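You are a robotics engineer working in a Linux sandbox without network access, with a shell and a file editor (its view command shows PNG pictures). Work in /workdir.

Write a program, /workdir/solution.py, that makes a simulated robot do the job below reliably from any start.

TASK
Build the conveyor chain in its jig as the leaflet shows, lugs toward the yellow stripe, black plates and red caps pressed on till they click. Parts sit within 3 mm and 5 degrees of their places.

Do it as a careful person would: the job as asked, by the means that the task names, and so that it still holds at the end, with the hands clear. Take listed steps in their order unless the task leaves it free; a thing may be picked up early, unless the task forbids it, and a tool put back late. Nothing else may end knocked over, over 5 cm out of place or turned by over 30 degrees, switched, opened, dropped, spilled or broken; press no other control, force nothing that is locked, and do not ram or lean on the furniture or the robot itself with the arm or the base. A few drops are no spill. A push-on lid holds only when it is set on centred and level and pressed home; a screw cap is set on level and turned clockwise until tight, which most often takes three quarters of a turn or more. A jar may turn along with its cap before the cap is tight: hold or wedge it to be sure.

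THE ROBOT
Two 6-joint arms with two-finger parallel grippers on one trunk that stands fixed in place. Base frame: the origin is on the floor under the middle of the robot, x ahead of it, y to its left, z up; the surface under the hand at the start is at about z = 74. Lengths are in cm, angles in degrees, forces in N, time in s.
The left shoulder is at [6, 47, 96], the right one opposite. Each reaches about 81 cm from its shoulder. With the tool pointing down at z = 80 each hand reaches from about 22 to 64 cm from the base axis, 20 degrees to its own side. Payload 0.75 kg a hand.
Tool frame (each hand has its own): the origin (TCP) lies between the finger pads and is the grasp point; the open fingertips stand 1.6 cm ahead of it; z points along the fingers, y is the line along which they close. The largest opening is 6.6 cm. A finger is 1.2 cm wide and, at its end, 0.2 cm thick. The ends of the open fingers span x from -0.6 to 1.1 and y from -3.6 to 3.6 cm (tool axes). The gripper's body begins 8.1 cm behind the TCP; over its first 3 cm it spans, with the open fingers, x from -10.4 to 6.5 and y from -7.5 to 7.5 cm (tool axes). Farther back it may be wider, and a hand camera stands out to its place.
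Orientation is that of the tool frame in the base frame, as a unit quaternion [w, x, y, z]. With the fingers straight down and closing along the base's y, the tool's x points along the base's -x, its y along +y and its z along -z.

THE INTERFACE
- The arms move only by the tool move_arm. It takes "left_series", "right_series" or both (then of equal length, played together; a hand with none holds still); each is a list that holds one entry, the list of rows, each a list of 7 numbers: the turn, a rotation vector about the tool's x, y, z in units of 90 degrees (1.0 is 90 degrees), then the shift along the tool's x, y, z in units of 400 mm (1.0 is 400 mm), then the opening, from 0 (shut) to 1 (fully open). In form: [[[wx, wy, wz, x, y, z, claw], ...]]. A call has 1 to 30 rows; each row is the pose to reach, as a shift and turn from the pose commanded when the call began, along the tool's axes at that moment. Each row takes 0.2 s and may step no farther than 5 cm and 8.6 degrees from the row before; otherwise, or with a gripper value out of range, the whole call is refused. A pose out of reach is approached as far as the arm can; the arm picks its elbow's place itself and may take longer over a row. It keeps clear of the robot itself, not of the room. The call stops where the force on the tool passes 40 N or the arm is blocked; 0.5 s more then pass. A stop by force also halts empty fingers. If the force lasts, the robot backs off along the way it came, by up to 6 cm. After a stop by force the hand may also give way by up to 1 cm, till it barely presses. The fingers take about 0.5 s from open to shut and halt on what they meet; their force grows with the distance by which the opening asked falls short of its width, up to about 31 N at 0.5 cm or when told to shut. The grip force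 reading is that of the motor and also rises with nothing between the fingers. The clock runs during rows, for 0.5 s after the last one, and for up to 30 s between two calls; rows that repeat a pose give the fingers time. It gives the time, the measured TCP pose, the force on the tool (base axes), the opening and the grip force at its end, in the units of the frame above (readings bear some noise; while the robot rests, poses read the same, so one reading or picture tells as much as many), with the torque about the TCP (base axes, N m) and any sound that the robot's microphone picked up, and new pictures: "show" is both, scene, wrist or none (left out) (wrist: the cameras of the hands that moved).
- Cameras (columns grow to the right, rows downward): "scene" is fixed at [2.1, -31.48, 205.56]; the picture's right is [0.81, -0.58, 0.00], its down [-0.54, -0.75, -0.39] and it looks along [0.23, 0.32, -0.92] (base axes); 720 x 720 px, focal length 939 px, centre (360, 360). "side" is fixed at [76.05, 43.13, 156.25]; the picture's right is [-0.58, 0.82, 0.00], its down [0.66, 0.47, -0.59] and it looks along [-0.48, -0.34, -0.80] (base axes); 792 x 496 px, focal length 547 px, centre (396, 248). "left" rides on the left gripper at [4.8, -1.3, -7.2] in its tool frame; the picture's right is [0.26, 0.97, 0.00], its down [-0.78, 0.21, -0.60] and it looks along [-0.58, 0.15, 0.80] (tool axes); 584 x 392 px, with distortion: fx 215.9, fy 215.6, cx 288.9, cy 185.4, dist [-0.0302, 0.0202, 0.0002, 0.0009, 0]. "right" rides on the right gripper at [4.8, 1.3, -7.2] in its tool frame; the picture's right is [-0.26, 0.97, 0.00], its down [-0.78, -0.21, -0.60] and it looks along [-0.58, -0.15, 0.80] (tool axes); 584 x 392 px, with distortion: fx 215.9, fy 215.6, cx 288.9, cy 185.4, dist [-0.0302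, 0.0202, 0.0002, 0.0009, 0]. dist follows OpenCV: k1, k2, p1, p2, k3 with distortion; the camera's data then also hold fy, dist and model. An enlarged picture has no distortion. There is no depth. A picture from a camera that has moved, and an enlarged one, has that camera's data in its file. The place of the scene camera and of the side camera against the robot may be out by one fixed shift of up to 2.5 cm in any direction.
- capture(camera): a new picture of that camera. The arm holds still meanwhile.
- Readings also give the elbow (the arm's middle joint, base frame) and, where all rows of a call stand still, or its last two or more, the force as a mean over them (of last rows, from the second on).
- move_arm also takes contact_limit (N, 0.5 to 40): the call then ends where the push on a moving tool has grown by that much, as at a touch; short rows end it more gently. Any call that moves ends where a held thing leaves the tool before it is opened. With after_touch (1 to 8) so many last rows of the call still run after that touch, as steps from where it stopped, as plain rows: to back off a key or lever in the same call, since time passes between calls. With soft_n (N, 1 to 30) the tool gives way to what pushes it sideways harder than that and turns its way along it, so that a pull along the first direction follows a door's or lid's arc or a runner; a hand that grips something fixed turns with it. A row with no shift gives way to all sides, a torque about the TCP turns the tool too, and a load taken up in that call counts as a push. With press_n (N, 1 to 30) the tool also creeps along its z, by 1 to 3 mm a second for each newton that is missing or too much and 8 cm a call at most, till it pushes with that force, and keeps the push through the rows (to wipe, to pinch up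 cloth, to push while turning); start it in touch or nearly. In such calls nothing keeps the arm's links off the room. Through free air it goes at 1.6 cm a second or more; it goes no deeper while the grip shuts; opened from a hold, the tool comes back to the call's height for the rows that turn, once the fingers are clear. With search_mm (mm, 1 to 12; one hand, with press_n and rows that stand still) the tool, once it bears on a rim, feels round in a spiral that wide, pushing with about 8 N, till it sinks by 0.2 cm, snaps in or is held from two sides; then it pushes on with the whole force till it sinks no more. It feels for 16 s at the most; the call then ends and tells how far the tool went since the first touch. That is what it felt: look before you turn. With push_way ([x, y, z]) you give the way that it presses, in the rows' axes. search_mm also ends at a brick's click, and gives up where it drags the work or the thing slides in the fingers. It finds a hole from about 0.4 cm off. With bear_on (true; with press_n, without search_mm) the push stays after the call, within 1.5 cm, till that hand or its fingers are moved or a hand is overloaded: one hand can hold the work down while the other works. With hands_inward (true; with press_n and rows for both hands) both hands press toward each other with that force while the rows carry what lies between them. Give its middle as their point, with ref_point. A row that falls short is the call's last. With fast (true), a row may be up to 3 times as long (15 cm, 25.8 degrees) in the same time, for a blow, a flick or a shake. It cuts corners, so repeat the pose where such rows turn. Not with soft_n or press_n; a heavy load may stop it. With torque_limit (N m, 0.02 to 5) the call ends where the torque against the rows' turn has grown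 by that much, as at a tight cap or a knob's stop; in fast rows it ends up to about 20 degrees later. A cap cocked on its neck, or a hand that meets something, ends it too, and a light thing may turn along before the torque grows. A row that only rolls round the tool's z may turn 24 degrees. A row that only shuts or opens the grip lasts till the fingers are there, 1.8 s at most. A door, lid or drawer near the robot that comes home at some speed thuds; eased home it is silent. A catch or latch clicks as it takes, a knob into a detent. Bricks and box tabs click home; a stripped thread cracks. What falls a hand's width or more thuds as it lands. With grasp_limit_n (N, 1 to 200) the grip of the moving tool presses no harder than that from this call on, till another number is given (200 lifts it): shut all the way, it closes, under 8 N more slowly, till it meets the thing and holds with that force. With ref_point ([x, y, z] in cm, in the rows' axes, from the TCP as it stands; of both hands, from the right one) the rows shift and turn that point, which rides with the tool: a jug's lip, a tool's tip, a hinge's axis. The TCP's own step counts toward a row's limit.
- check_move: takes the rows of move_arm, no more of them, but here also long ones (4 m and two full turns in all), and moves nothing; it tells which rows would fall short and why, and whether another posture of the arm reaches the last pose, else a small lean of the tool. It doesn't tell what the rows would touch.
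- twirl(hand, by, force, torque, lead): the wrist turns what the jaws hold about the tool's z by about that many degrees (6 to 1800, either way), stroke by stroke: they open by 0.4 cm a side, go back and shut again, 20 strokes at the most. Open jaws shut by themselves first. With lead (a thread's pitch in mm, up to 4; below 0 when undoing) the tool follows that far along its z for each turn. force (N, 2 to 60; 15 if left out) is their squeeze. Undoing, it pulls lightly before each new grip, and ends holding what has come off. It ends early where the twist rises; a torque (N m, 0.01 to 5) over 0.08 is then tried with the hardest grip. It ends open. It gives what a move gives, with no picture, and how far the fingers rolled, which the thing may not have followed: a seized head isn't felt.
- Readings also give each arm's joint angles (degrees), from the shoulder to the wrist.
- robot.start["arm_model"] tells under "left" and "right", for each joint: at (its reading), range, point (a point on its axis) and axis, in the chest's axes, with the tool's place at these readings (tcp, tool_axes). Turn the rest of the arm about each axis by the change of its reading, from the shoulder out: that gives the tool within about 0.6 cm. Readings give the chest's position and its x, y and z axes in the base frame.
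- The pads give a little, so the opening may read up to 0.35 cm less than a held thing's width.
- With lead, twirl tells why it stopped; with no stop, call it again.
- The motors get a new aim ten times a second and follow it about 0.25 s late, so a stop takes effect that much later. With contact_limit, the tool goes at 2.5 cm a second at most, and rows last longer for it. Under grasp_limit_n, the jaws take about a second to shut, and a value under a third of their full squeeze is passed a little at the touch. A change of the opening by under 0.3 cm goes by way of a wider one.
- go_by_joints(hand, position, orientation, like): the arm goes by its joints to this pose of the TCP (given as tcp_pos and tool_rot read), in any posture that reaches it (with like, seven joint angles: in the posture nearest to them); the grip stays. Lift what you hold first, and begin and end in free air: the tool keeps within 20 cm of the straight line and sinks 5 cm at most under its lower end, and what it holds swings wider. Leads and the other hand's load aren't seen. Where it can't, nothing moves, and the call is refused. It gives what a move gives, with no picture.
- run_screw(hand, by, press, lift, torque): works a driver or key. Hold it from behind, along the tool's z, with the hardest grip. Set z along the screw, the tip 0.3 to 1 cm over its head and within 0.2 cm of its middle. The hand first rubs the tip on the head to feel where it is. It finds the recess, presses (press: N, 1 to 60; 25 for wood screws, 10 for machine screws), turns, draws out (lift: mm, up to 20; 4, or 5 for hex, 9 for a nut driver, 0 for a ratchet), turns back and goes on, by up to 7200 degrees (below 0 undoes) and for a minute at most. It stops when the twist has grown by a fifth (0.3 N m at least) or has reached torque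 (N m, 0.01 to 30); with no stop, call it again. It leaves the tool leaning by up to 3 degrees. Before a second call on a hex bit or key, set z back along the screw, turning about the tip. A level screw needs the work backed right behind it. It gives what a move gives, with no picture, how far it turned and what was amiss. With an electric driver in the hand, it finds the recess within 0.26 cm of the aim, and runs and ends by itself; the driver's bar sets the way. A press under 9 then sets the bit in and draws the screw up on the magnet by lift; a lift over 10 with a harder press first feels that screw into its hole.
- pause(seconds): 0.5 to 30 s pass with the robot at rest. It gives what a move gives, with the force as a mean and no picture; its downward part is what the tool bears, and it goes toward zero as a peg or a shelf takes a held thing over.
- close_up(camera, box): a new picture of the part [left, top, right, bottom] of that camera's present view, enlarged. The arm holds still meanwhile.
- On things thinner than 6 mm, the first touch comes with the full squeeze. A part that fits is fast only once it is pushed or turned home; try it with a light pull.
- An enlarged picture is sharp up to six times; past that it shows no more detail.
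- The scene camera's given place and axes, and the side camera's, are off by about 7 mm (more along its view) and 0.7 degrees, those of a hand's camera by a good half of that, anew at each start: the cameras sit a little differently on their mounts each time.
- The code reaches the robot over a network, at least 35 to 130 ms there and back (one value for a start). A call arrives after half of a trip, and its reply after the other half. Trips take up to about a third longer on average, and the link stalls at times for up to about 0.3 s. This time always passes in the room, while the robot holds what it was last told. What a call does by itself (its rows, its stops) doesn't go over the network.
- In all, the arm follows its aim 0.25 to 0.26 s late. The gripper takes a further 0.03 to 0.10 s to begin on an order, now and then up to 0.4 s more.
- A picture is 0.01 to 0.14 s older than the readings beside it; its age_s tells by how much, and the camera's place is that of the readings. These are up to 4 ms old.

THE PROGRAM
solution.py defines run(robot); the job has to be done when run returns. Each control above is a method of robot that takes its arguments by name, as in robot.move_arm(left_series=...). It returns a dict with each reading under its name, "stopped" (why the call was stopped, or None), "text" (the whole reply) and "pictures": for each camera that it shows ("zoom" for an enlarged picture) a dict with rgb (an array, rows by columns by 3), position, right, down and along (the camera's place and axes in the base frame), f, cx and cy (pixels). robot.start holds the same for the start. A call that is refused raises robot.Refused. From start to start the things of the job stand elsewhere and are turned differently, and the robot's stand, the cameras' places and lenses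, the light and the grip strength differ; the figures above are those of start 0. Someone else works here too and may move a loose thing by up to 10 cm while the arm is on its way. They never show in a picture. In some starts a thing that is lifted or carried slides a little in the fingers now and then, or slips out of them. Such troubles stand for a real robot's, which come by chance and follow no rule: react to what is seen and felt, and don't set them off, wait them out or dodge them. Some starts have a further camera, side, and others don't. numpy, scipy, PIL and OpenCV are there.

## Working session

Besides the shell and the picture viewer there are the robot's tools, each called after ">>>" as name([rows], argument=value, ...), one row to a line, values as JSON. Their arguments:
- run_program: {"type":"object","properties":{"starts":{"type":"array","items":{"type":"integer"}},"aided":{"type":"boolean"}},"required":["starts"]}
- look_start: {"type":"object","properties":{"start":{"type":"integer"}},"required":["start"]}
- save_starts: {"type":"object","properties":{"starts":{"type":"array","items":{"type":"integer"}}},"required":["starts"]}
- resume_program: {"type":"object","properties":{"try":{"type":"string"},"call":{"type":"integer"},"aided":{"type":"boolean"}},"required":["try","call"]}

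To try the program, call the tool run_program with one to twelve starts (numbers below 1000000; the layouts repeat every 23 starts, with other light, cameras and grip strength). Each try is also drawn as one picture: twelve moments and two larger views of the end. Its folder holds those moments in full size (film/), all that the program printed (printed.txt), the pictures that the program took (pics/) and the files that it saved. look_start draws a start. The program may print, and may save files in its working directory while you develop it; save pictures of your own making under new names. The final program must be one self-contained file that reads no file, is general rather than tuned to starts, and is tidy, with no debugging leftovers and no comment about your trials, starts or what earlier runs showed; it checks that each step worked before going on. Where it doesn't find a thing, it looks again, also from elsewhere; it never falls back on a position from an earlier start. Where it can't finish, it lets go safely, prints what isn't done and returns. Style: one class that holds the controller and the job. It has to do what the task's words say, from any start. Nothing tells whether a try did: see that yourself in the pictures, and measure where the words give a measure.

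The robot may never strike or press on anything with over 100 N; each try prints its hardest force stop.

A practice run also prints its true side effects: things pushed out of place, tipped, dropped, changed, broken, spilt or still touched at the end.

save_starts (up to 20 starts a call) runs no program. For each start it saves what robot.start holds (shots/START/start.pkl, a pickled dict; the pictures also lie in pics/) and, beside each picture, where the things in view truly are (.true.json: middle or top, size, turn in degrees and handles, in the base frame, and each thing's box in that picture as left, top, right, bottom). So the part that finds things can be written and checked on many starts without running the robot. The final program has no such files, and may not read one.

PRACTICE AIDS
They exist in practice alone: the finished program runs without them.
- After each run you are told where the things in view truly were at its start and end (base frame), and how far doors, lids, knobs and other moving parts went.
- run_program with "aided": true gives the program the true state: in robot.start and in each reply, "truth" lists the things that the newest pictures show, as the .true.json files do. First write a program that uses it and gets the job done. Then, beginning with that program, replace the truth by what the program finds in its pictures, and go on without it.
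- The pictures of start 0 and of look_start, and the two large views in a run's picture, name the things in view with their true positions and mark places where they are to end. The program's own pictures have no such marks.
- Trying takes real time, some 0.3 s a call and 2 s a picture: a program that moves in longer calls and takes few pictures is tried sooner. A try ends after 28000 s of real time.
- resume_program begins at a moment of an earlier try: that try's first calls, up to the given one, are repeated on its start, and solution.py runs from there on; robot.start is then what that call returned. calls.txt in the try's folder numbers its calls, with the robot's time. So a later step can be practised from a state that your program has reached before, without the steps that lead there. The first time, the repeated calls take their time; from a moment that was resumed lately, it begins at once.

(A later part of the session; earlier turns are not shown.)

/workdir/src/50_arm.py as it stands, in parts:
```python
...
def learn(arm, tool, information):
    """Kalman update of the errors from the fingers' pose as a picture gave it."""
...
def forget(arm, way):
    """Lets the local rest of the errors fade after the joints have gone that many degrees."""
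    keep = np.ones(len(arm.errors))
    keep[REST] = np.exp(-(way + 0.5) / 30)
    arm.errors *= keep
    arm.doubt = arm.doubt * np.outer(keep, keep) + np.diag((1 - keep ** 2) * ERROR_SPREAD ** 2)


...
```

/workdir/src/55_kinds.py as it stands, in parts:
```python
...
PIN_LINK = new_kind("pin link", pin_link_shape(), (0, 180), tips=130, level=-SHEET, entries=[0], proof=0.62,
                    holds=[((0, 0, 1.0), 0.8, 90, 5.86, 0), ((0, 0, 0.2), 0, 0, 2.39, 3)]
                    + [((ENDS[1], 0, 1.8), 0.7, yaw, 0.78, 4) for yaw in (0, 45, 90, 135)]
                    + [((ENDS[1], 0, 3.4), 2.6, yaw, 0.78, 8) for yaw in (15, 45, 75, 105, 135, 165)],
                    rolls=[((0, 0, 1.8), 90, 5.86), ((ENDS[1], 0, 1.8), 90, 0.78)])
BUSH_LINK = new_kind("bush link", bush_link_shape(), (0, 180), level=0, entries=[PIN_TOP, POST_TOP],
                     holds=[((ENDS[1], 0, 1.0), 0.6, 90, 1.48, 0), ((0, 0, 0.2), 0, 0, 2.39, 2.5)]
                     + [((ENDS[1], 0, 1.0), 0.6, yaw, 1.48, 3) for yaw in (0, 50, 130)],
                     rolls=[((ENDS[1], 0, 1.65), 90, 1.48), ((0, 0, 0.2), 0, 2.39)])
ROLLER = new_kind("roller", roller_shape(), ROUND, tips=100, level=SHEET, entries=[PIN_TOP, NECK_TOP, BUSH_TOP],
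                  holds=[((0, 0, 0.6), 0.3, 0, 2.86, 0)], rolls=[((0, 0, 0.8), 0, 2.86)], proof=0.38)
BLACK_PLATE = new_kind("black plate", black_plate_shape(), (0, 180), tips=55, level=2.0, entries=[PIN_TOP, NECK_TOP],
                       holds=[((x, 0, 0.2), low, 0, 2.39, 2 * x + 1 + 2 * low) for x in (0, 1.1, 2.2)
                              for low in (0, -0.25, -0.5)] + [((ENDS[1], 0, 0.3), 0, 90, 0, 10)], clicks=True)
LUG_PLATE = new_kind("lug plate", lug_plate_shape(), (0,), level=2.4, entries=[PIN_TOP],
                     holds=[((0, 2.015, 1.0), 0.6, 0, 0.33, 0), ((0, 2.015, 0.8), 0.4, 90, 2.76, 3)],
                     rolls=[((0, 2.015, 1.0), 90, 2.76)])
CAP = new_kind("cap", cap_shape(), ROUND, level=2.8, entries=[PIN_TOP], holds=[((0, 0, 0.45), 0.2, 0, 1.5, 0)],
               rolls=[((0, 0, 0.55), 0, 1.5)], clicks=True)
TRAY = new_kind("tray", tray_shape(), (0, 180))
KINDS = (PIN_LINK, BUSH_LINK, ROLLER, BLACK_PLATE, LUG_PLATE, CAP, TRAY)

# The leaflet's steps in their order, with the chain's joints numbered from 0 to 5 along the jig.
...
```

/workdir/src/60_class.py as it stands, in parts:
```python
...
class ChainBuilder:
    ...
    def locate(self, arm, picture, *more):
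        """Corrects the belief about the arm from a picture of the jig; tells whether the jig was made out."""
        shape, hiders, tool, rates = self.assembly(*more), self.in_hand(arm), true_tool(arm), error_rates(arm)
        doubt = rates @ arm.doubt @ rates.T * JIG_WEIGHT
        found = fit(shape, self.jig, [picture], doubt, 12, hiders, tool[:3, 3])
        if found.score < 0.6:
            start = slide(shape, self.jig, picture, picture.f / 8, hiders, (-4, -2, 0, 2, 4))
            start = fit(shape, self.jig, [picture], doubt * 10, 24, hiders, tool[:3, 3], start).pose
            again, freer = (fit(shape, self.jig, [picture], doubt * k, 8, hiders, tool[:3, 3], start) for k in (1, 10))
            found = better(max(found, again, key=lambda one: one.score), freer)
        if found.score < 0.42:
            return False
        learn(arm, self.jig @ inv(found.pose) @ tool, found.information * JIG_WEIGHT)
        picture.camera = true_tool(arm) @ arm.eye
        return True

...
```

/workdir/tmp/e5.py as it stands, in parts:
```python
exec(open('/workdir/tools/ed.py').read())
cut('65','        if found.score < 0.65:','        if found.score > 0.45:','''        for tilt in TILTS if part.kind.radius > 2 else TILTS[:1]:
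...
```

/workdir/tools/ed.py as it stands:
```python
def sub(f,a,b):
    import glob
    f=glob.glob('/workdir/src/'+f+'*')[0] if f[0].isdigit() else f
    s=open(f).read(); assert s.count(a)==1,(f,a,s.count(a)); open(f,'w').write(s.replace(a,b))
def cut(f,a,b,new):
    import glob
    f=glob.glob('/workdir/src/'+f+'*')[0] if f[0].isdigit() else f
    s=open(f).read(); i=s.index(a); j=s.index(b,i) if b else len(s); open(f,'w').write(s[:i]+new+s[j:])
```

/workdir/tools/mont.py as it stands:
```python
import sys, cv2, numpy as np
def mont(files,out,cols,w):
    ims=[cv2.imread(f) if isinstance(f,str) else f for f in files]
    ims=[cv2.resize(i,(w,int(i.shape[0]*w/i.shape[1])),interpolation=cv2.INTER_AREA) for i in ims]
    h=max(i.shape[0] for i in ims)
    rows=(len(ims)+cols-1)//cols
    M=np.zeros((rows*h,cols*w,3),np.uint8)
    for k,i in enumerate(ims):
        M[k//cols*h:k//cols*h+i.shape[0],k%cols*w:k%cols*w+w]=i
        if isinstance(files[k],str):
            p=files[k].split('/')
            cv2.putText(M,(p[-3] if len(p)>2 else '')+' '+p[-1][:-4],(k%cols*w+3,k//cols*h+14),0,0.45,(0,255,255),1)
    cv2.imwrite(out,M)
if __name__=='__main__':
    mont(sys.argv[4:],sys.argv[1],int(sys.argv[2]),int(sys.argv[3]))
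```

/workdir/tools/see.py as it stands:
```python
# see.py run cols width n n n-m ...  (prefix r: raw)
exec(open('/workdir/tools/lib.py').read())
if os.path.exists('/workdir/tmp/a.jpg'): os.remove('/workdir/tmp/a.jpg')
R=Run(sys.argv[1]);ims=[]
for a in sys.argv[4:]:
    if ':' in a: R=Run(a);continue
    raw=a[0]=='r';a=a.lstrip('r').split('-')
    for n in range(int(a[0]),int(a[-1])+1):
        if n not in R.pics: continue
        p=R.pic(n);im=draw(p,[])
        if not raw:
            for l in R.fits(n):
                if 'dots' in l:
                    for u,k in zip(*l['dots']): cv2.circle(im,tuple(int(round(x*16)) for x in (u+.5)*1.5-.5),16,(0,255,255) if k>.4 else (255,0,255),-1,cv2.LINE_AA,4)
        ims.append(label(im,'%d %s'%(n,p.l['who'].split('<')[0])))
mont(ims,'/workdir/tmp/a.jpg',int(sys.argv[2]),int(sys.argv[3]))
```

View /workdir/tmp/a.jpg

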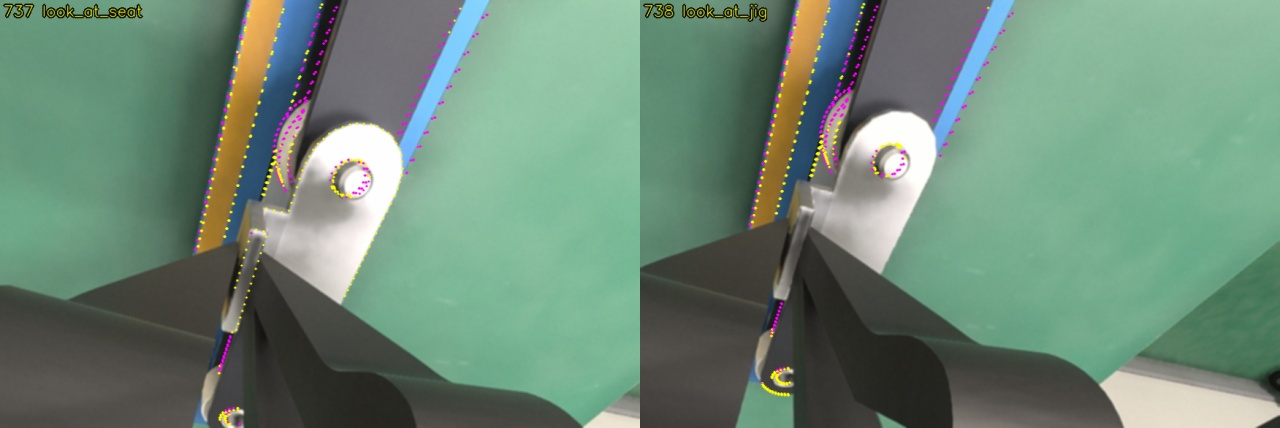

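```bash
cd /workdir; W=150 ./lg 037:211 598 622 'try|miss|genexpr' | cut -c1-150 | head -44; python3 tools/see.py 037:211 3 500 602 603 604; sed -n '/^def error_rates/,$p' src/50_arm.py
```

```text
[598] l set_opening<pick<advance 1 (67.15 36.46 75.91 y22.5 t28.5) lag [ 0. 0.6 0.5 0.1 -1. -0.2] F [-1.9, 0.9, 5.4] w 2.32
[599] l move<pick<advance 3 (66.94 36.16 77.87 y21.7 t27.9) lag [-0.1 -1.7 0.5 0.1 -0.7 -0. ] F [2.5, 0.2, -3.8] w 2.32
[600] fit black plate watch_held<look_at_held<pick s=0.77 n=99 (67.51 36.30 76.37 y20.7 t4.5) <1.1 0.5 -0.2 | 0.00 0.00 0.03>
[601] l swing<travel<insert 19 (46.79 -6.23 83.11 y-89.0 t31.3) lag [ 0.4 -0.7 2.6 -1.6 -1.8 1.1] F [1.4, -0.4, 2.4] w 2.32
[602] fit jig locate<look_at_jig<insert s=0.08 n=367 (46.60 3.25 76.04 y-88.7 t0.1) <0.0 0.1 -0.0 | -0.07 -0.09 0.04>
[602] fit jig locate<look_at_jig<insert s=0.66 n=350 (47.08 3.64 75.97 y-88.5 t0.3) <-0.0 -0.3 0.3 | 0.41 0.31 -0.03>
[603] fit black plate watch_held<watch_seat<insert s=0.71 n=103 (46.67 -7.02 81.63 y-86.9 t5.0) <4.1 -0.9 1.8 | 0.01 0.01 -0.02>
[603] fit jig locate<watch_seat<insert s=0.06 n=315 (46.67 3.33 76.00 y-88.7 t0.0) <0.0 0.0 -0.0 | 0.00 -0.00 0.00>
[603] fit jig locate<watch_seat<insert s=0.06 n=315 (46.67 3.32 76.00 y-88.7 t0.0) <0.0 0.0 -0.0 | 0.00 -0.01 -0.00>
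[604] fit jig locate<look_at_jig<watch_seat s=0.06 n=359 (46.67 3.33 76.00 y-88.7 t0.0) <0.0 0.0 -0.0 | 0.00 -0.00 0.00>
[604] fit jig locate<look_at_jig<watch_seat s=0.06 n=360 (46.67 3.33 76.00 y-88.7 t0.0) <-0.0 -0.0 -0.0 | 0.00 -0.00 0.00>
[604] TROUBLE the jig was not made out
[605] l free<recover<step 3 (46.32 -5.87 83.14 y-87.6 t30.2) lag [-0. -2.1 1. -1.1 -0.7 0.6] F [0.8, -0.5, -4.6] w 2.32
[606] l free<recover<step 3 (46.37 -5.98 85.40 y-87.8 t30.1) lag [ 0. -3.3 2.8 -1.2 -1.6 0.8] F [3.7, -2.2, -3.9] w 2.32
[607] l swing<travel<set_down 8 (35.41 10.08 79.66 y-122.1 t31.3) lag [ 0.1 0.8 0.5 -1.2 -0.3 1.1] F [0.4, -0.6, 0.8] w 2.32
[608] fit black plate watch_held<look_at_held<set_down s=0.75 n=102 (34.98 9.33 78.16 y-119.7 t5.4) <0.1 -0.1 -0.1 | 0.01 0.02 0.00>
[609] l land<settle<set_down 6 (35.21 10.09 77.37 y-121.6 t31.4) lag [ 0.2 0.5 0.7 -1.3 -0.2 1.4] F [-1.7, 0.3, 0.9] w 2.32
[610] l land<set_down<put_aside 9 (35.07 10.00 76.54 y-122.4 t32.2) lag [ 0.1 0.6 0.6 -1.2 -0.4 0.8] F [1.1, -0.9, 1.8] w 2.32
[611] l land<set_down<put_aside 9 (35.14 9.92 75.78 y-122.2 t32.2) lag [ 0.1 0.6 0.9 -1.3 -0.6 1.1] F [1.0, -0.3, 2.0] w 2.32
[612] l set_opening<let_go<set_down 1 (35.12 9.94 75.73 y-122.1 t32.3) lag [ 0.1 0.6 0.7 -1. -0.4 1. ] F [0.4, 0.3, 1.3] w 3.72
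[612] PLAN black plate [4, 5] right cost 3.1 (34.67 9.33 74.28 y-119.9 t4.6) tool (34.31 8.80 75.65 y60.9 t28.3) w 2.39 3.99 True (46.89 -6.82 78.00 y
[613] l swing<park<travel 21 (31.84 39.88 98.62 y0.4 t1.3) lag [ 0.4 -0.2 0.6 0.2 0. 0.3] F [5.2, -1.3, 0.0] w 3.72
[614] r swing<travel<approach 15 (33.93 8.94 82.35 y61.6 t28.3) lag [-0.5 -0.1 0.5 0.3 -0.2 -0.1] F [0.9, 1.7, 0.8] w 6.58
[615] fit black plate sight<approach<advance s=0.93 n=86 (34.75 9.19 73.79 y-119.7 t1.2) <-2.2 2.6 0.3 | 0.08 -0.14 -0.49>
[617] r land<settle<reach_down 8 (34.29 8.68 76.65 y60.5 t24.0) lag [-0. 0.1 0.1 -0. 0.1 -0. ] F [-2.2, -4.2, 1.1] w 6.58
[618] r land<settle<reach_down 7 (34.52 8.81 77.06 y60.5 t23.8) lag [-0. -0.3 1.1 0.1 -0.7 0.1] F [-1.0, -0.5, 1.9] w 6.58
[619] fit black plate sight<reach_down<pick s=0.01 n=122 (34.80 9.14 73.79 y-119.4 t0.1) <-0.0 0.1 0.3 | 0.06 -0.05 0.00>
[619] fit black plate sight<reach_down<pick s=0.01 n=90 (34.99 10.29 74.85 y-112.5 t7.6) <0.1 -0.1 0.2 | 0.03 0.09 0.13>
[619] fit black plate sight<reach_down<pick s=0.01 n=90 (34.99 10.29 74.86 y-112.5 t7.6) <0.0 -0.0 0.0 | 0.00 -0.01 0.01>
[619] fit black plate sight<reach_down<pick s=0.01 n=101 (35.73 9.43 74.74 y-121.7 t4.3) <0.2 -0.0 0.4 | 0.04 0.06 0.16>
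[619] fit black plate sight<reach_down<pick s=0.01 n=99 (35.73 9.45 74.76 y-121.7 t4.3) <0.0 -0.0 -0.0 | -0.00 0.01 0.02>
[619] fit black plate sight<reach_down<pick s=0.01 n=84 (35.81 9.38 74.68 y-126.5 t14.6) <-0.0 0.0 -0.1 | 0.01 0.04 0.02>
[619] fit black plate sight<reach_down<pick s=0.00 n=81 (35.79 9.39 74.67 y-126.6 t14.6) <0.0 0.0 -0.1 | -0.01 0.01 -0.00>
[619] fit black plate sight<reach_down<pick s=0.01 n=123 (35.78 8.75 74.17 y-124.9 t15.9) <-0.1 0.1 0.1 | 0.02 0.02 -0.03>
[619] fit black plate sight<reach_down<pick s=0.01 n=123 (35.79 8.75 74.15 y-124.8 t15.9) <-0.0 0.1 0.1 | 0.02 0.00 -0.02>
[619] fit black plate sight<reach_down<pick s=0.01 n=79 (35.80 9.37 74.67 y-125.5 t23.3) <-0.1 -0.0 0.1 | 0.02 0.03 0.02>
[619] fit black plate sight<reach_down<pick s=0.01 n=77 (35.81 9.37 74.68 y-125.5 t23.3) <-0.0 0.0 -0.0 | 0.01 0.00 0.01>
[619] fit black plate sight<reach_down<pick s=0.01 n=107 (35.32 9.33 74.39 y-125.3 t10.8) <0.3 -0.2 0.6 | -0.00 0.02 0.13>
[619] fit black plate sight<reach_down<pick s=0.01 n=107 (35.32 9.33 74.40 y-125.2 t10.8) <-0.0 0.0 0.1 | -0.01 -0.01 0.01>
[619] fit black plate sight<reach_down<pick s=0.01 n=93 (34.99 10.24 74.83 y-112.9 t14.7) <0.2 -0.2 0.2 | -0.04 0.10 0.12>
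[619] fit black plate sight<reach_down<pick s=0.01 n=92 (35.02 10.22 74.85 y-112.7 t14.8) <0.0 -0.0 0.1 | 0.03 -0.03 0.02>
[619] TROUBLE the black plate was lost from sight
[620] r free<recover<step 3 (34.21 8.20 77.20 y60.5 t21.8) lag [-0. -2.3 0.8 0. -0.5 0.1] F [2.0, 4.9, -3.2] w 6.58
[621] r free<recover<step 3 (34.18 8.08 79.53 y60.5 t21.5) lag [-0. -2.1 0.3 0.1 -0.4 0.1] F [0.6, 2.4, -2.5] w 6.58
def error_rates(arm):
    """How the fingers turn and shift with each of the errors."""
    tool = true_tool(arm)
    return np.array([gap(true_tool(arm, arm.errors + step), tool) for step in np.eye(len(arm.errors)) * 1e-4]).T * 1e4


def run_up(arm, back):
    """Degrees a cm for each joint in a descent that moves them all while the fingertips come from straight back."""
    rates = error_rates(arm)[:, OFFSETS]
    rates = rates[3:] + np.cross(rates[:3].T, true_tool(arm)[:3, 2] * FINGERTIP).T
    ways = np.radians([0.6, 0, 0.9, 0, 0, 1.0])
    ways[[1, 3, 4]] = np.linalg.solve(rates[:, [1, 3, 4]], -back - rates @ ways)
    return np.clip(np.degrees(ways), -5, 5)


def learn(arm, tool, information):
    """Kalman update of the errors from the fingers' pose as a picture gave it."""
    rates = error_rates(arm)
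    before = rates @ arm.doubt @ rates.T
    gain = arm.doubt @ rates.T @ inv(before)
    for _ in range(3):
        arm.errors += gain @ gap(tool, true_tool(arm))
    arm.doubt -= gain @ (before - inv(inv(before) + information)) @ gain.T


def forget(arm, way):
    """Lets the local rest of the errors fade after the joints have gone that many degrees."""
    keep = np.ones(len(arm.errors))
    keep[REST] = np.exp(-(way + 0.5) / 30)
    arm.errors *= keep
    arm.doubt = arm.doubt * np.outer(keep, keep) + np.diag((1 - keep ** 2) * ERROR_SPREAD ** 2)


def realign(arm, lag):
    """Corrects the belief about the commanded pose, which a stop resets, if friction does not explain a lag."""
    aim = tool_at(arm, joints_at(arm, arm.aim) - lag + JOINT_LAG)
    if norm(gap(aim, arm.aim) * [20, 20, 20, 1, 1, 1]) > 1:
        arm.aim = aim
    arm.lag = JOINT_LAG.copy()


def rows_for(arm, aims):
    steps = [inv(arm.aim) @ aim for aim in aims]
    return [np.r_[turn_of(step[:3, :3]) * 2 / np.pi, step[:3, 3] / 40, arm.opening / FULL_OPENING].tolist()
            for step in steps]


def line(start, goal):
    """Poses along the straight way from start to goal."""
    step = gap(goal, start)
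    count = int(max(norm(step[3:]), np.degrees(norm(step[:3])) / 3)) + 1
    return [nudged(start, step * (k + 1) / count, start[:3, 3]) for k in range(count)]
```

View /workdir/tmp/a.jpg

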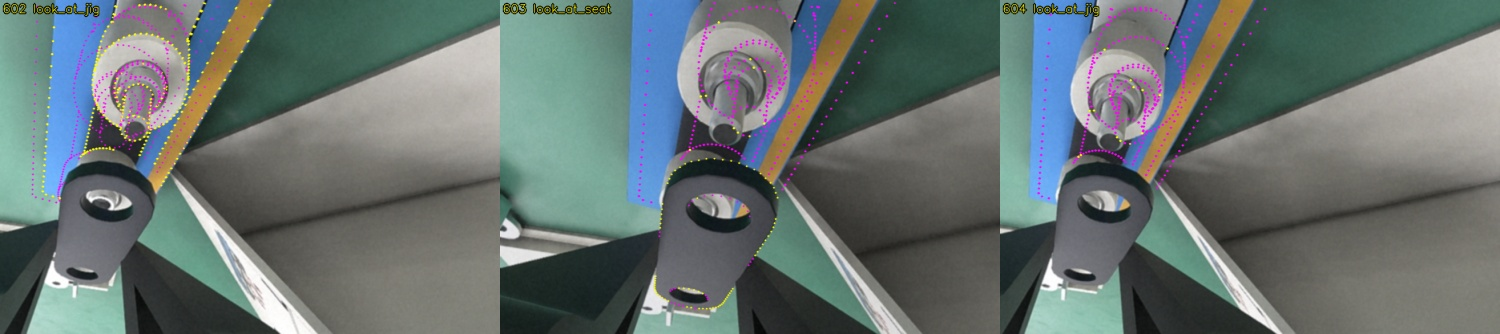

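```bash
cd /workdir; cat > tmp/e.py <<'E'
exec(open('/workdir/tools/ed.py').read())
sub('60','''        if found.score < 0.42:
            return False
        learn(''','''        if found.score < 0.42:
            forget(arm, 20)
            return False
        learn(''')
sub('55','''KINDS = (PIN_LINK, BUSH_LINK, ROLLER, BLACK_PLATE, LUG_PLATE, CAP, TRAY)
''','')
E
python3 tmp/e.py; sed -i '1i KINDS = (PIN_LINK, BUSH_LINK, ROLLER, BLACK_PLATE, LUG_PLATE, CAP, TRAY)' tools/dev.py; head -12 tools/lib.py | cut -c1-160; ./mkfinal; cat src/00_head.py src/10_geom.py src/20_shape.py
```

```text
import pickle,glob,sys,time,json,os
for f in sorted(glob.glob('/workdir/src/*.py')): exec(compile(open(f).read(),f,'exec')) if not os.path.basename(f)[0] in '6789' else None
exec(''.join(open(f).read() for f in sorted(glob.glob('/workdir/src/[6-9]*.py'))))
sys.path.insert(0,'/workdir/tools')
from mont import mont
np.set_printoptions(suppress=True,linewidth=200,precision=2)
def fmt(T): return '(%.2f %.2f %.2f y%.1f t%.1f)' % (*T[:3, 3], yaw_of(T), tilt_of(T))
def fg(g): return '<%.1f %.1f %.1f | %.2f %.2f %.2f>' % (*np.degrees(g[:3]), *g[3:])
class Run:
    def __init__(s,name):
        s.dir=glob.glob('/workdir/runs/'+name.replace(':','_start')+('' if ':' in name else '*'))[0];s.log=pickle.load(open(s.dir+'/log.pkl','rb'))
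        F=sorted(glob.glob(s.dir+'/pics/*zoom.png'),key=lambda f:int(f.split('/')[-1].split('_')[0]));P=[l for l in s.log if l['what']=='pic']
lines 1749 long [] dbg 0
unused ['run', '__init__']
undefined {'trouble'}
unused local led {'self'}
unused local in_hand {'self'}
unused local strain {'self'}
unused local watch_held {'self'}
"""Builds the conveyor chain in its jig. Lengths are in cm."""
from collections import Counter
from contextlib import suppress
from itertools import islice, product
from types import SimpleNamespace

import cv2
import numpy as np
from numpy.linalg import inv, norm
from scipy.spatial import ConvexHull
from scipy.spatial.transform import Rotation

TABLE = 74.0
WORK_AREA = np.array([[20.0, -50.0], [78.0, 54.0]])
PITCH = 5.08
SHEET = 0.4
JIG_HEIGHT = 2.0
FULL_OPENING = 6.6
EMPTY = 0.15
FINGERTIP = 1.6
EDGE_NOISE = 1.5
BURNT_OUT = 243
TIPPED = 50


# ---------------------------------------------------------------- poses

UP = np.array([0.0, 0.0, 1.0])


def unit(v):
    return v / (norm(v, axis=-1, keepdims=True) + 1e-12)


def turn(vector):
    """Rotation matrix of a rotation vector in radians."""
    return cv2.Rodrigues(np.array(vector, float))[0]


def turn_of(matrix):
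    return Rotation.from_matrix(matrix).as_rotvec()


def tipping(start, end):
    """The least turn that takes one direction to another."""
    return Rotation.align_vectors([end], [start])[0].as_matrix()


def pose(position=(0, 0, 0), axes=None, yaw=0.0):
    """A 4 x 4 pose, turned by yaw degrees about the vertical."""
    out = np.eye(4)
    out[:3, :3] = turn(UP * np.radians(yaw)) @ (np.eye(3) if axes is None else axes)
    out[:3, 3] = position
    return out


def carry(frame, points):
    return np.asarray(points, float) @ frame[:3, :3].T + frame[:3, 3]


def shifted(frame, by):
    return pose(by) @ frame


def nudged(frame, step, pivot):
    """The frame turned by step[:3] about the pivot, then shifted by step[3:]."""
    axes = turn(step[:3])
    return pose(pivot - axes @ pivot + step[3:], axes) @ frame


def gap(goal, frame):
    """The turn and the shift that take the frame to the goal."""
    return np.r_[turn_of(goal[:3, :3] @ frame[:3, :3].T), goal[:3, 3] - frame[:3, 3]]


def yaw_of(frame):
    return np.degrees(np.arctan2(frame[1, 0], frame[0, 0]))


def tilt_of(frame):
    return np.degrees(np.arccos(np.clip(frame[2, 2], -1, 1)))


def spread(degrees, cm):
    """The covariance of a pose whose three turns and three shifts have these deviations."""
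    return np.diag(np.r_[np.radians(degrees) * np.ones(3), cm * np.ones(3)] ** 2)


def least_at(costs):
    return np.unravel_index(costs.argmin(), costs.shape)


# ---------------------------------------------------------------- edge models

# What an edge looks like: how log(r, g, b) changes on leaving the face that it bounds.
# Upright steel mirrors the mat, so that its foot shows only once it is tipped over.
NONE, ANY, DARK, LIGHT, RED, BLUE, YELLOW, MIRROR = range(8)
CUES = unit(np.array([[0, 0, 0], [0, 0, 0], [0.3, 1, 0.7], [-1, -0.4, -0.6], [-1, 0.7, 0.3],
                      [0.2, 0.8, -1], [-1, -0.2, 1]]))
WHEN_UPRIGHT = np.array([NONE, ANY, DARK, LIGHT, RED, BLUE, YELLOW, NONE])
WHEN_TIPPED = np.array([NONE, ANY, DARK, ANY, RED, BLUE, YELLOW, ANY])


def new_shape():
    """Edge samples, upright rods whose outline depends on the view, and convex solids that hide things."""
    return SimpleNamespace(edges=np.zeros((0, 15)), rods=np.zeros((0, 5)), solids=[])


def add_edge(shape, points, tangent, face, other, cues, lift=0.0):
    """Samples of an edge that has `face` on its left. The cues are for it as an outline and as a crease."""
    rows = np.zeros((len(points), 15))
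    rows[:, 0:3], rows[:, 3:6], rows[:, 6:9], rows[:, 9:12] = points, tangent, face, other
    rows[:, 12:14], rows[:, 14] = cues, lift
    shape.edges = np.vstack([shape.edges, rows])


def add_line(shape, a, b, face, other, cues, step=0.2):
    a, b = np.array(a, float), np.array(b, float)
    count = int(norm(b - a) / step + 0.77)
    if count and max(cues):
        add_edge(shape, a + np.outer((np.arange(count) + 0.5) / count, b - a), unit(b - a), face, other, cues)


def add_solid(shape, corners):
    planes = ConvexHull(corners).equations
    planes = planes[np.unique(planes.round(4) + 0.0, axis=0, return_index=True)[1]]
    shape.solids.append((planes, np.array(corners, float)))


def add_rim(shape, corners, z, cues, step=0.2, wall=1):
    """A level line or counter-clockwise polygon. wall: 1 for a top rim, -1 for a pocket's rim, 0 for paint."""
    corners = np.c_[corners, np.full(len(corners), z)][::-1 if wall < 0 else 1]
    for a, b in zip(corners, np.roll(corners, -1, 0) if len(corners) > 2 else corners[1:]):
        add_line(shape, a, b, UP, unit(np.cross(b - a, UP)) if wall else UP, cues, step)


def add_mouth(shape, x, radius):
    """A hole in the underside."""
    corners = circle(radius, 24) + (x, 0, 0)
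    for a, b in zip(corners, np.roll(corners, -1, 0)):
        add_line(shape, a, b, -UP, -UP, (NONE, ANY))


def add_prism(shape, corners, low, high, top=(NONE, NONE), foot=NONE, step=0.2):
    add_rim(shape, corners, high, top, step)
    base = np.c_[corners, np.full(len(corners), low)]
    for a, b in zip(base, np.roll(base, -1, 0)):
        add_line(shape, a, b, unit(np.cross(b - a, UP)), -UP, (foot, foot if foot == MIRROR else NONE), step)
    add_solid(shape, np.vstack([base, base + UP * (high - low)]))


def add_turned(shape, x, profile, step=0.15):
    """A turned piece. Its profile runs up the outside and in over the top: (radius, z, outline cue, crease cue)."""
    centre = np.array([x, 0.0, 0.0])
    top = max(point[1] for point in profile)
    path = np.array([(0.0, profile[0][1])] + [point[:2] for point in profile])
    normals = unit(np.diff(path, axis=0))[:, ::-1] * [1, -1]
    for (radius, z, *cues), below, above, after in zip(profile, normals, normals[1:], profile[1:]):
        if max(cues):
            out = circle(1.0, max(16, 4 * int(1.57 * radius / step + 0.77)))
            along = np.cross(UP, out)
            faces = [out * n[0] + UP * n[1] for n in (above, below)]
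            if above[0] < -0.01:
                add_edge(shape, centre + out * radius + UP * z, -along, *faces[::-1], cues, top - z)
            else:
                add_edge(shape, centre + out * radius + UP * z, along, *faces, cues)
        if above[0] > 0.99:
            heights = np.linspace(z + 0.1, after[1] - 0.1, int((after[1] - z) / step + 0.27))
            if cues[0] or after[2]:
                shape.rods = np.vstack([shape.rods] + [[x, 0, h, radius, after[2] or cues[0]] for h in heights])
            ring = centre + circle(radius, 12)
            add_solid(shape, np.vstack([ring + UP * z, ring + UP * after[1]]))


def add_shape(shape, part, frame, edges=True):
    """Adds another shape, which stands upright at the given pose."""
    if edges:
        rows, rods = part.edges.copy(), part.rods.copy()
        rows[:, :12] = (rows[:, :12].reshape(-1, 3) @ frame[:3, :3].T).reshape(-1, 12)
        rows[:, :3] += frame[:3, 3]
        rods[:, :3] = carry(frame, rods[:, :3])
        shape.edges, shape.rods = np.vstack([shape.edges, rows]), np.vstack([shape.rods, rods])
    shape.solids += solids_at(part, frame)


def solids_at(shape, frame):
    back = inv(frame)
    return [(planes @ back, carry(frame, corners)) for planes, corners in shape.solids]


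def clearance(points, solids):
    """About how far each point is from the nearest solid or the room beneath one."""
    least = np.full(np.shape(points)[:-1], np.inf)
    for planes, _ in solids:
        planes = planes[planes[:, 2] > -0.7]
        least = np.minimum(least, (points @ planes[:, :3].T + planes[:, 3]).max(-1))
    return least


def circle(radius, count):
    angles = np.arange(count) * 2 * np.pi / count
    return radius * np.c_[np.cos(angles), np.sin(angles), np.zeros(count)]


def oblong(x0, x1, y0, y1):
    return np.array([[x0, y0], [x1, y0], [x1, y1], [x0, y1]], float)


def link_outline(radius, x=0.0):
    angles = np.linspace(-np.pi / 2, np.pi / 2, 9)
    end = np.c_[PITCH / 2 + radius * np.cos(angles), radius * np.sin(angles)]
    return np.vstack([end, -end]) + [x, 0]
```

```bash
cd /workdir; sed -n 1,105p src/30_parts.py; cat src/40_fit.py src/45_search.py
```

```text
# ---------------------------------------------------------------- the things of the job

ENDS = (-PITCH / 2, PITCH / 2)
OUTLINE = link_outline(1.19)
TRAY_OUTLINE = oblong(-8.5, 8.5, -4.42, 4.42)
STRIPE = oblong(-15.52, 15.52, 2.1, 2.93)


def pin_link_shape():
    shape = new_shape()
    add_prism(shape, OUTLINE, 0, SHEET, (LIGHT, LIGHT), MIRROR)
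    for x in ENDS:
        add_turned(shape, x, [(0.39, SHEET, NONE, NONE), (0.39, 4.01, ANY, ANY), (0.3, 4.1, NONE, NONE),
                              (0, 4.1, NONE, NONE)])
    return shape


def bush_link_shape():
    shape = new_shape()
    add_prism(shape, OUTLINE, 0, SHEET, (DARK, NONE), DARK)
    for x in ENDS:
        add_turned(shape, x, [(0.745, SHEET, NONE, NONE), (0.745, 1.96, ANY, LIGHT), (0.63, 2.01, NONE, NONE),
                              (0.63, 2.34, LIGHT, LIGHT), (0.57, 2.4, NONE, NONE), (0.49, 2.4, NONE, NONE),
                              (0.44, 2.35, LIGHT, LIGHT), (0.44, 0, NONE, NONE)])
    return shape


def roller_shape():
    shape = new_shape()
    add_turned(shape, 0, [(1.43, 0.095, LIGHT, NONE), (1.43, 1.505, LIGHT, LIGHT), (1.335, 1.6, NONE, NONE),
                          (0.872, 1.6, NONE, NONE), (0.772, 1.49, LIGHT, LIGHT), (0.772, 0, NONE, NONE)])
    return shape


def black_plate_shape():
    shape = new_shape()
    add_prism(shape, OUTLINE, 0, SHEET, (DARK, NONE), DARK)
    for x in ENDS:
        add_rim(shape, circle(0.66, 24)[:, :2] + [x, 0], SHEET, (DARK, NONE), wall=-1)
    return shape


def lug_plate_shape():
    shape = new_shape()
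    add_prism(shape, OUTLINE, 0, SHEET, (ANY, ANY), MIRROR)
    for x in ENDS:
        add_mouth(shape, x, 0.428)
        add_rim(shape, circle(0.428, 24)[:, :2] + [x, 0], SHEET, (ANY, ANY), wall=-1)
    add_prism(shape, oblong(-1.38, 1.38, 1.0, 2.18), 0, SHEET + 0.03)
    add_prism(shape, oblong(-1.38, 1.38, 1.85, 2.18), 0, 1.98, (ANY, ANY), MIRROR)
    add_line(shape, (1.38, 1.25, SHEET), (1.38, 1.85, SHEET), UP, (1, 0, 0), (ANY, ANY))
    add_line(shape, (-1.38, 1.85, SHEET), (-1.38, 1.25, SHEET), UP, (-1, 0, 0), (ANY, ANY))
    return shape


def cap_shape():
    shape = bore_shape()
    add_turned(shape, 0, [(0.75, 0, RED, NONE), (0.75, 1.01, RED, ANY), (0.6, 1.17, RED, NONE),
                          (0, 1.17, NONE, NONE)], 0.08)
    return shape


def bore_shape():
    shape = new_shape()
    add_mouth(shape, 0, 0.42)
    return shape


def jig_shape():
    """Its origin is the middle of its top, and the stripe lies toward +y."""
    shape = new_shape()
    add_prism(shape, oblong(-15.98, 15.98, -2.975, 2.975), -JIG_HEIGHT, 0, (BLUE, NONE), BLUE, 0.4)
    shape.edges = shape.edges[(shape.edges[:, 1] < 2) | (shape.edges[:, 2] < -0.5)]
    add_rim(shape, STRIPE, 0.02, (YELLOW, YELLOW), 0.3, wall=0)
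    for side in (-1, 1):
        add_rim(shape, link_outline(1.23, side * PITCH), 0, (ANY, ANY), wall=-1)
        add_turned(shape, side * 2.5 * PITCH, [(0.385, 0, NONE, NONE), (0.385, 1.92, ANY, ANY),
                                               (0.3, 2.0, NONE, NONE), (0, 2.0, NONE, NONE)])
        add_prism(shape, side * oblong(15, 18.18, -1.17, 1.17), -JIG_HEIGHT, 0.45 - JIG_HEIGHT, (BLUE, NONE), BLUE, 0.3)
    return shape


def tray_shape():
    shape = new_shape()
    add_prism(shape, TRAY_OUTLINE, 0, 0.4, (LIGHT, NONE), LIGHT, 0.3)
    for side in (-1, 1):
        add_prism(shape, side * oblong(-8, 8, 2.98, 3.58), 0.4, 1.4)
    return shape


def leaflet_shape():
    """Its origin is the middle of its bottom edge, and it leans back toward +x."""
    shape = new_shape()
    corners = np.array([(14.9, 21, 25.7), (0, 21, 0), (0, -21, 0), (14.9, -21, 25.7)])
    face = unit(np.array([-25.7, 0, 14.9]))
    for a, b in zip(corners, corners[1:]):
        add_line(shape, a, b, face, face, (LIGHT, LIGHT), 0.6)
    add_solid(shape, np.vstack([corners, [(x, y, -1) for x in (0, 20) for y in (-21.5, 21.5)]]))
    return shape


def blocks_shape(*blocks):
    """Blocks that stand on the floor, each (x0, x1, y0, y1, height)."""
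    shape = new_shape()
    for *sides, height in blocks:
# ---------------------------------------------------------------- fitting models to pictures

def new_picture(shot, camera):
    """An undistorted picture whose camera has the given pose."""
    rgb = cv2.GaussianBlur(shot["rgb"].astype(np.float32), (0, 0), 0.7)
    return SimpleNamespace(rgb=rgb, f=shot["f"], centre=np.array([shot["cx"], shot["cy"]]) - 0.5,
                           size=np.array(rgb.shape[1::-1]), camera=camera)


def camera_of(shot):
    axes = np.array([shot["right"], shot["down"], shot["along"]]).T
    return pose(shot["position"], Rotation.from_matrix(axes).as_matrix())


def project(picture, points):
    local = (np.asarray(points) - picture.camera[:3, 3]) @ picture.camera[:3, :3]
    return local[..., :2] / np.maximum(local[..., 2:], 0.1) * picture.f + picture.centre


def sample(image, pixels):
    pixels = pixels.astype(np.float32)
    return cv2.remap(image, pixels[..., 0], pixels[..., 1], cv2.INTER_LINEAR, borderMode=cv2.BORDER_REPLICATE)


def hidden(points, eye, solids, margin):
    """Which points have a solid, grown by the margin, between them and the eye."""
    out = np.zeros(len(points), bool)
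    for planes, _ in solids:
        start = points @ planes[:, :3].T + planes[:, 3] - margin
        rate = planes[:, :3] @ eye + planes[:, 3] - margin - start
        cross = -start / np.where(np.abs(rate) < 1e-9, 1e-9, rate)
        enter = np.where(rate < 0, cross, 0).max(1, initial=0)
        leave = np.where(rate >= 0, cross, 1).min(1, initial=1)
        out |= enter < leave
    return out


def all_edges(shape, eye):
    """Points, tangents, outward directions, cues and lifts of a shape's edges, seen from an eye in its frame."""
    points, tangent, face, other = (shape.edges[:, k:k + 3] for k in (0, 3, 6, 9))
    sight = unit(eye - points)
    facing = ((sight * face).sum(1) > 0).astype(int) + ((sight * other).sum(1) > 0)
    cues = np.choose(facing, [NONE, shape.edges[:, 12], shape.edges[:, 13]])
    parts = [(points, tangent, np.cross(tangent, face), cues, shape.edges[:, 14])]
    axis, radius = shape.rods[:, :3], shape.rods[:, 3:4]
    level = (eye - axis) * [1, 1, 0]
    lean = np.minimum(radius / (norm(level, axis=1, keepdims=True) + 1e-9), 1)
    for side in (-1, 1):
        out = unit(level) * lean + side * np.cross(UP, unit(level)) * np.sqrt(1 - lean ** 2)
        parts.append((axis + out * radius, np.tile(UP, (len(axis), 1)), out,
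                      shape.rods[:, 4] * (lean[:, 0] < 0.5), np.zeros(len(axis))))
    return [np.concatenate(column) for column in zip(*parts)]


def visible_edges(shape, frame, picture, hiders=()):
    """The edge samples of a shape that show in a picture, with their pixels and outward normals."""
    eye = picture.camera[:3, 3]
    own_eye = carry(inv(frame), eye)
    own, tangent, out, cues, lift = all_edges(shape, own_eye)
    cues = (WHEN_TIPPED if tilt_of(frame) > TIPPED else WHEN_UPRIGHT)[cues.astype(int)]
    points = carry(frame, own)
    pixels = project(picture, points)
    index = np.flatnonzero((cues > 0) & (pixels > 3).all(1) & (pixels < picture.size - 4).all(1))
    index = index[~hidden(own[index] + np.outer(lift[index], UP), own_eye, shape.solids, -0.02)]
    index = index[~hidden(points[index], eye, hiders, 0.06)]
    along = unit(project(picture, carry(frame, own[index] + 0.01 * tangent[index])) - pixels[index])
    away = project(picture, carry(frame, own[index] + 0.01 * out[index])) - pixels[index]
    normals = along[:, ::-1] * [1, -1]
    normals *= np.where((normals * away).sum(1) < 0, -1, 1)[:, None]
    return SimpleNamespace(index=index, points=points[index], pixels=pixels[index], normals=normals, cues=cues[index])


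def edge_worth(inner, outer, cues):
    """The size of a colour step, and from 0 to 1 how well it suits the cue."""
    size = norm(outer - inner, axis=-1)
    change = np.log((outer + 12) / (inner + 12))
    contrast = norm(change, axis=-1)
    agreement = np.where(cues == ANY, 1, (change * CUES[cues]).sum(-1) / (contrast + 1e-6))
    worth = np.clip(agreement * 3, 0, 1) * contrast ** 2 / (contrast ** 2 + 0.01) * size ** 2 / (size ** 2 + 30)
    return size, worth


def edges_near(picture, seen, reach):
    """For each sample, the offsets along its normal and the worth of the best few edges within reach."""
    steps = np.arange(-reach - 2, reach + 3)
    line = seen.pixels[:, None] + steps[None, :, None] * seen.normals[:, None]
    along = (seen.normals[:, ::-1] * [1, -1])[:, None]
    profile = sum(sample(picture.rgb, line + k * along) for k in (-1.2, 0, 1.2)) / 3
    size, worth = edge_worth(profile[:, :-2], profile[:, 2:], seen.cues[:, None])
    before, here, after = size[:, :-2], size[:, 1:-1], size[:, 2:]
    worth = worth[:, 1:-1] * ((here >= before) & (here > after))
    offsets = steps[2:-2] + np.clip(0.5 * (after - before) / np.maximum(2 * here - before - after, 1e-6), -0.5, 0.5)
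    best = np.argsort(-worth, axis=1)[:, :5]
    return np.take_along_axis(offsets, best, 1), np.take_along_axis(worth, best, 1)


def burnt_out(picture, seen):
    """Which samples have pure white on both sides, where no edge can show."""
    return sample(picture.rgb, seen.pixels + np.multiply.outer((-2, 2), seen.normals)).mean(2).min(0) > BURNT_OUT


def edge_rates(picture, seen, pivot):
    """Pixels by which each sample moves along its normal for a unit turn about the pivot or a unit shift."""
    local = (seen.points - picture.camera[:3, 3]) @ picture.camera[:3, :3]
    rate = np.c_[seen.normals, -(seen.normals * local[:, :2]).sum(1) / local[:, 2]] * picture.f / local[:, 2:]
    rate = rate @ picture.camera[:3, :3].T
    return np.c_[np.cross(seen.points - pivot, rate), rate]


def fit(shape, guess, pictures, doubt, reach=8, hiders=(), pivot=None, start=None):
    """Moves a shape from the guess, which has the given doubt about the pivot, onto the pictures' edges.

    Gives its pose, the share of its visible edges that were found, their count, and the information
    that the pictures hold about the pose.
    """
    pivot = guess[:3, 3] if pivot is None else pivot
    frame = guess if start is None else start
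    prior = inv(doubt)
    found = SimpleNamespace(pose=frame, score=0.0, count=0, information=np.zeros((6, 6)))
    for width in (reach, max(reach // 2, 3), 3):
        views = [(picture, visible_edges(shape, frame, picture, hiders)) for picture in pictures]
        views = [(picture, seen) for picture, seen in views if len(seen.index)]
        if not views:
            return found
        at = carry(frame @ inv(guess), pivot)
        so_far = np.r_[gap(frame, guess)[:3], at - pivot]
        offsets, worth = map(np.vstack, zip(*[edges_near(picture, seen, width) for picture, seen in views]))
        rates = np.vstack([edge_rates(picture, seen, at) for picture, seen in views])
        step = np.zeros(6)
        for blur in np.geomspace(width / 2, max(width / 8, 0.7), 8):
            misses = offsets - (rates @ step)[:, None]
            votes = worth ** 2 * np.exp(-0.5 * (misses / blur) ** 2)
            votes /= votes.sum(1, keepdims=True) + 0.15
            noise = EDGE_NOISE ** 2 + blur ** 2
            information = rates.T @ (rates * votes.sum(1)[:, None]) / noise
            step = np.linalg.solve(information + prior, rates.T @ (votes * offsets).sum(1) / noise - prior @ so_far)
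        frame = nudged(frame, step, at)
    hits = (worth * np.exp(-0.5 * ((offsets - (rates @ step)[:, None]) / 1.1) ** 2)).max(1)
    count = len(hits) - 0.7 * (1 - hits) @ np.hstack([burnt_out(picture, seen) for picture, seen in views])
    return SimpleNamespace(pose=frame, score=hits.sum() / count, count=count, information=information)


def merit(found):
    """By how many samples a fit has more edges than chance would give it."""
    return (found.score - 0.4) * found.count


def better(expected, other):
    """The expected fit, unless the other is clearly better."""
    return other if other.score > expected.score + 0.12 else expected


def slide(shape, guess, picture, reach, hiders=(), yaws=(0,)):
    """The guess, turned by one of the yaws and slid across the view by up to reach pixels, where it suits best."""
    stride = max(1.5, reach / 14)
    soft = cv2.GaussianBlur(picture.rgb, (0, 0), 0.5 * stride)
    ticks = np.arange(-reach, reach + 0.1, stride)
    shifts = np.stack(np.meshgrid(ticks, ticks), -1).reshape(-1, 2)
    best, frame = -1.0, guess
    for yaw in yaws:
        turned = nudged(guess, np.r_[UP * np.radians(yaw), 0, 0, 0], guess[:3, 3])
        seen = visible_edges(shape, turned, picture, hiders)
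        if len(seen.index) < 10:
            continue
        some = slice(None, None, len(seen.index) // 160 + 1)
        spots, across = seen.pixels[some, None] + shifts, seen.normals[some, None] * stride
        worth = edge_worth(sample(soft, spots - across), sample(soft, spots + across), seen.cues[some, None])[1]
        scores = (worth ** 2).mean(0) * (1 - 0.1 * (shifts ** 2).sum(1) / reach ** 2)
        if scores.max() > best:
            best = scores.max()
            middle = seen.pixels.mean(0) - picture.centre
            rays = unit(np.c_[[middle, middle + shifts[scores.argmax()]], [picture.f] * 2]) @ picture.camera[:3, :3].T
            frame = nudged(turned, np.r_[np.cross(*rays), 0, 0, 0], picture.camera[:3, 3])
    return frame


def fit_in_both(shape, guess, pictures, hiders):
    """Fits a shape to the first of two pictures, takes its distance from the second, and gives the fit to each."""
    frame = fit(shape, guess, pictures[:1], spread(10, 1), 16, hiders[0]).pose
    ray = unit(frame[:3, 3] - pictures[0].camera[:3, 3])
    starts = [shifted(frame, ray * step) for step in np.arange(-3, 3.1, 0.75)]
    fits = [fit(shape, start, pictures, spread(6, 0.5), 14, sum(hiders, [])) for start in starts]
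    frame = fit(shape, max(fits, key=lambda one: one.score).pose, pictures, spread(6, 0.5), 10, sum(hiders, [])).pose
    return [fit(shape, frame, [picture], spread(0.5, 0.1), 12, some) for picture, some in zip(pictures, hiders)]


# ---------------------------------------------------------------- searching pictures for outlines

def turned_outlines(frame, points, normals, cues, swing, weight=1.0):
    """An outline in pixels at each of many yaws, with its pose and the row, column, sector and cue of each sample."""
    angles = np.degrees(np.arctan2(normals[:, 1], normals[:, 0]))
    count = int(np.radians(swing) * norm(points, axis=1).max() * 0.8) + 1
    outlines = []
    for yaw in np.linspace(-swing, swing, count, endpoint=False):
        samples = np.c_[carry(pose(yaw=yaw), points)[:, :2], np.rint((angles + yaw) / 30) % 12, cues]
        outlines.append(SimpleNamespace(pose=pose(yaw=yaw) @ frame, samples=samples.round().astype(int), weight=weight))
    return outlines


def level_template(height, scale, swing, *lines):
    """Level lines, each (corners, cue), to be sought at that many pixels a cm, turned by up to `swing` either way."""
    shape = new_shape()
    for corners, cue in lines:
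        add_rim(shape, corners, 0, (cue, cue), 7 / scale)
    edges = shape.edges
    outlines = turned_outlines(pose(-UP * height), edges[:, :3] * scale, edges[:, 9:11], edges[:, 12], swing)
    return SimpleNamespace(plane=pose(UP * (TABLE + height)), scale=scale, outlines=outlines, tumbled=False)


def tumbled_template(kind, spot, eye):
    """The outlines that a part near a spot shows to the eye, in all the ways that it can lie."""
    scale, distance, plane = 14 / np.sqrt(kind.radius), norm(eye - spot), pose(spot, tipping(UP, eye - spot))
    view = SimpleNamespace(camera=pose(UP * distance, np.diag([1, -1, -1])), f=scale * distance,
                           centre=np.array([99, 99]), size=np.array([199, 199]))
    usual = len(visible_edges(kind.shape, np.eye(4), view).index)
    outlines = []
    for roll, pitch in np.radians(list(product(range(0, 360, 15), range(-60, 61, 15) if kind.radius > 2 else [0]))):
        frame = pose(axes=turn((0, pitch, 0)) @ turn((roll, 0, 0))) @ pose(-kind.middle)
        seen = visible_edges(kind.shape, frame, view)
        some = np.linspace(0, len(seen.index) - 1, 50).astype(int)
        points = np.c_[(seen.pixels[some] - view.centre) * [1, -1], np.zeros(50)]
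        outlines += turned_outlines(frame, points, seen.normals[some] * [1, -1], seen.cues[some],
                                    90 if len(kind.turns) == 2 else 180, (len(seen.index) / usual) ** 0.3)
    outlines = [outline for outline in outlines if tilt_of(plane @ outline.pose) <= kind.tips]
    return SimpleNamespace(plane=plane, scale=scale, outlines=outlines, tumbled=True)


def part_coloured(rgb):
    """From 0 to 1, how far a colour is grey or red."""
    red, green, blue = np.moveaxis(np.log(rgb + 12), -1, 0)
    return np.clip(2.5 - 5 * np.maximum(np.maximum(green, blue) - red, green - blue), 0, 1)


def edge_maps(template, picture, points, masks):
    """For each of twelve directions and each cue, how well an edge shows near each point of a grid."""
    eye, pixels = picture.camera[:3, 3], project(picture, points)
    shown = ((pixels > 0) & (pixels < picture.size - 1)).all(-1)
    shown[shown] = ~hidden(2 * points[shown] - eye, eye, masks, 0.2)
    plan = cv2.GaussianBlur(sample(picture.rgb, pixels), (0, 0), 0.7)
    grid = np.indices(shown.shape)[::-1].transpose(1, 2, 0)
    sides = [sample(plan, grid - across) for across in circle(1.2, 12)[:, 1::-1]]
    strongest = np.max([norm(sides[k] - sides[k + 6], axis=-1) for k in range(6)], axis=0) + 1e-6
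    maps = {}
    for sector, cue in product(range(12), np.unique([outline.samples[:, 3] for outline in template.outlines])):
        size, worth = edge_worth(sides[sector], sides[sector - 6], cue)
        worth *= np.clip(size / strongest * 4 - 2.5, 0, 1)
        if template.tumbled:
            worth *= part_coloured(sides[sector])
        elif cue == ANY:
            worth = np.maximum(worth, 0.5 * (plan.mean(2) > BURNT_OUT))
        maps[sector, cue] = cv2.GaussianBlur(cv2.dilate(np.float32(worth * shown), np.ones((3, 3))), (0, 0), 1.0)
    return maps


def search(template, picture, area, least, masks=()):
    """Yields the likely poses of a template's outlines within an area of its plane, best first."""
    margin = int(max(np.abs(outline.samples[:, :2]).max() for outline in template.outlines))
    rows, columns = size = (np.ptp(area, axis=0) * template.scale).astype(int)
    ticks = [low + np.arange(-margin, count + margin) / template.scale for low, count in zip(area[0], size)]
    points = carry(template.plane, np.stack(np.broadcast_arrays(ticks[0][:, None], ticks[1], 0), -1))
    maps = edge_maps(template, picture, points, masks)
    best, which = np.zeros(size, np.float32), np.zeros(size, int)
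    for index, outline in enumerate(template.outlines):
        total = np.zeros_like(best)
        for row, column, sector, cue in (outline.samples + (margin, margin, 0, 0)).tolist():
            total += maps[sector, cue][row:row + rows, column:column + columns]
        total *= outline.weight / len(outline.samples)
        which[total > best] = index
        best = np.maximum(best, total)
    while best.max() > least:
        row, column = least_at(-best)
        place = pose((ticks[0][row + margin], ticks[1][column + margin], 0))
        yield template.plane @ place @ template.outlines[which[row, column]].pose
        cv2.circle(best, (int(column), int(row)), max(12, margin // 2), 0, -1)
```

```bash
cd /workdir; sed -i '4i KINDS = (PIN_LINK, BUSH_LINK, ROLLER, BLACK_PLATE, LUG_PLATE, CAP, TRAY)' tools/lib.py; ./mkfinal | head -2; cp solution.py keep/final040.py; cp -r src keep/src040; python3 -c "
import time; t=time.time(); import solution; print(time.time()-t)"
```

```text
lines 1749 long [] dbg 0
unused ['run', '__init__']
0.8113596439361572
```

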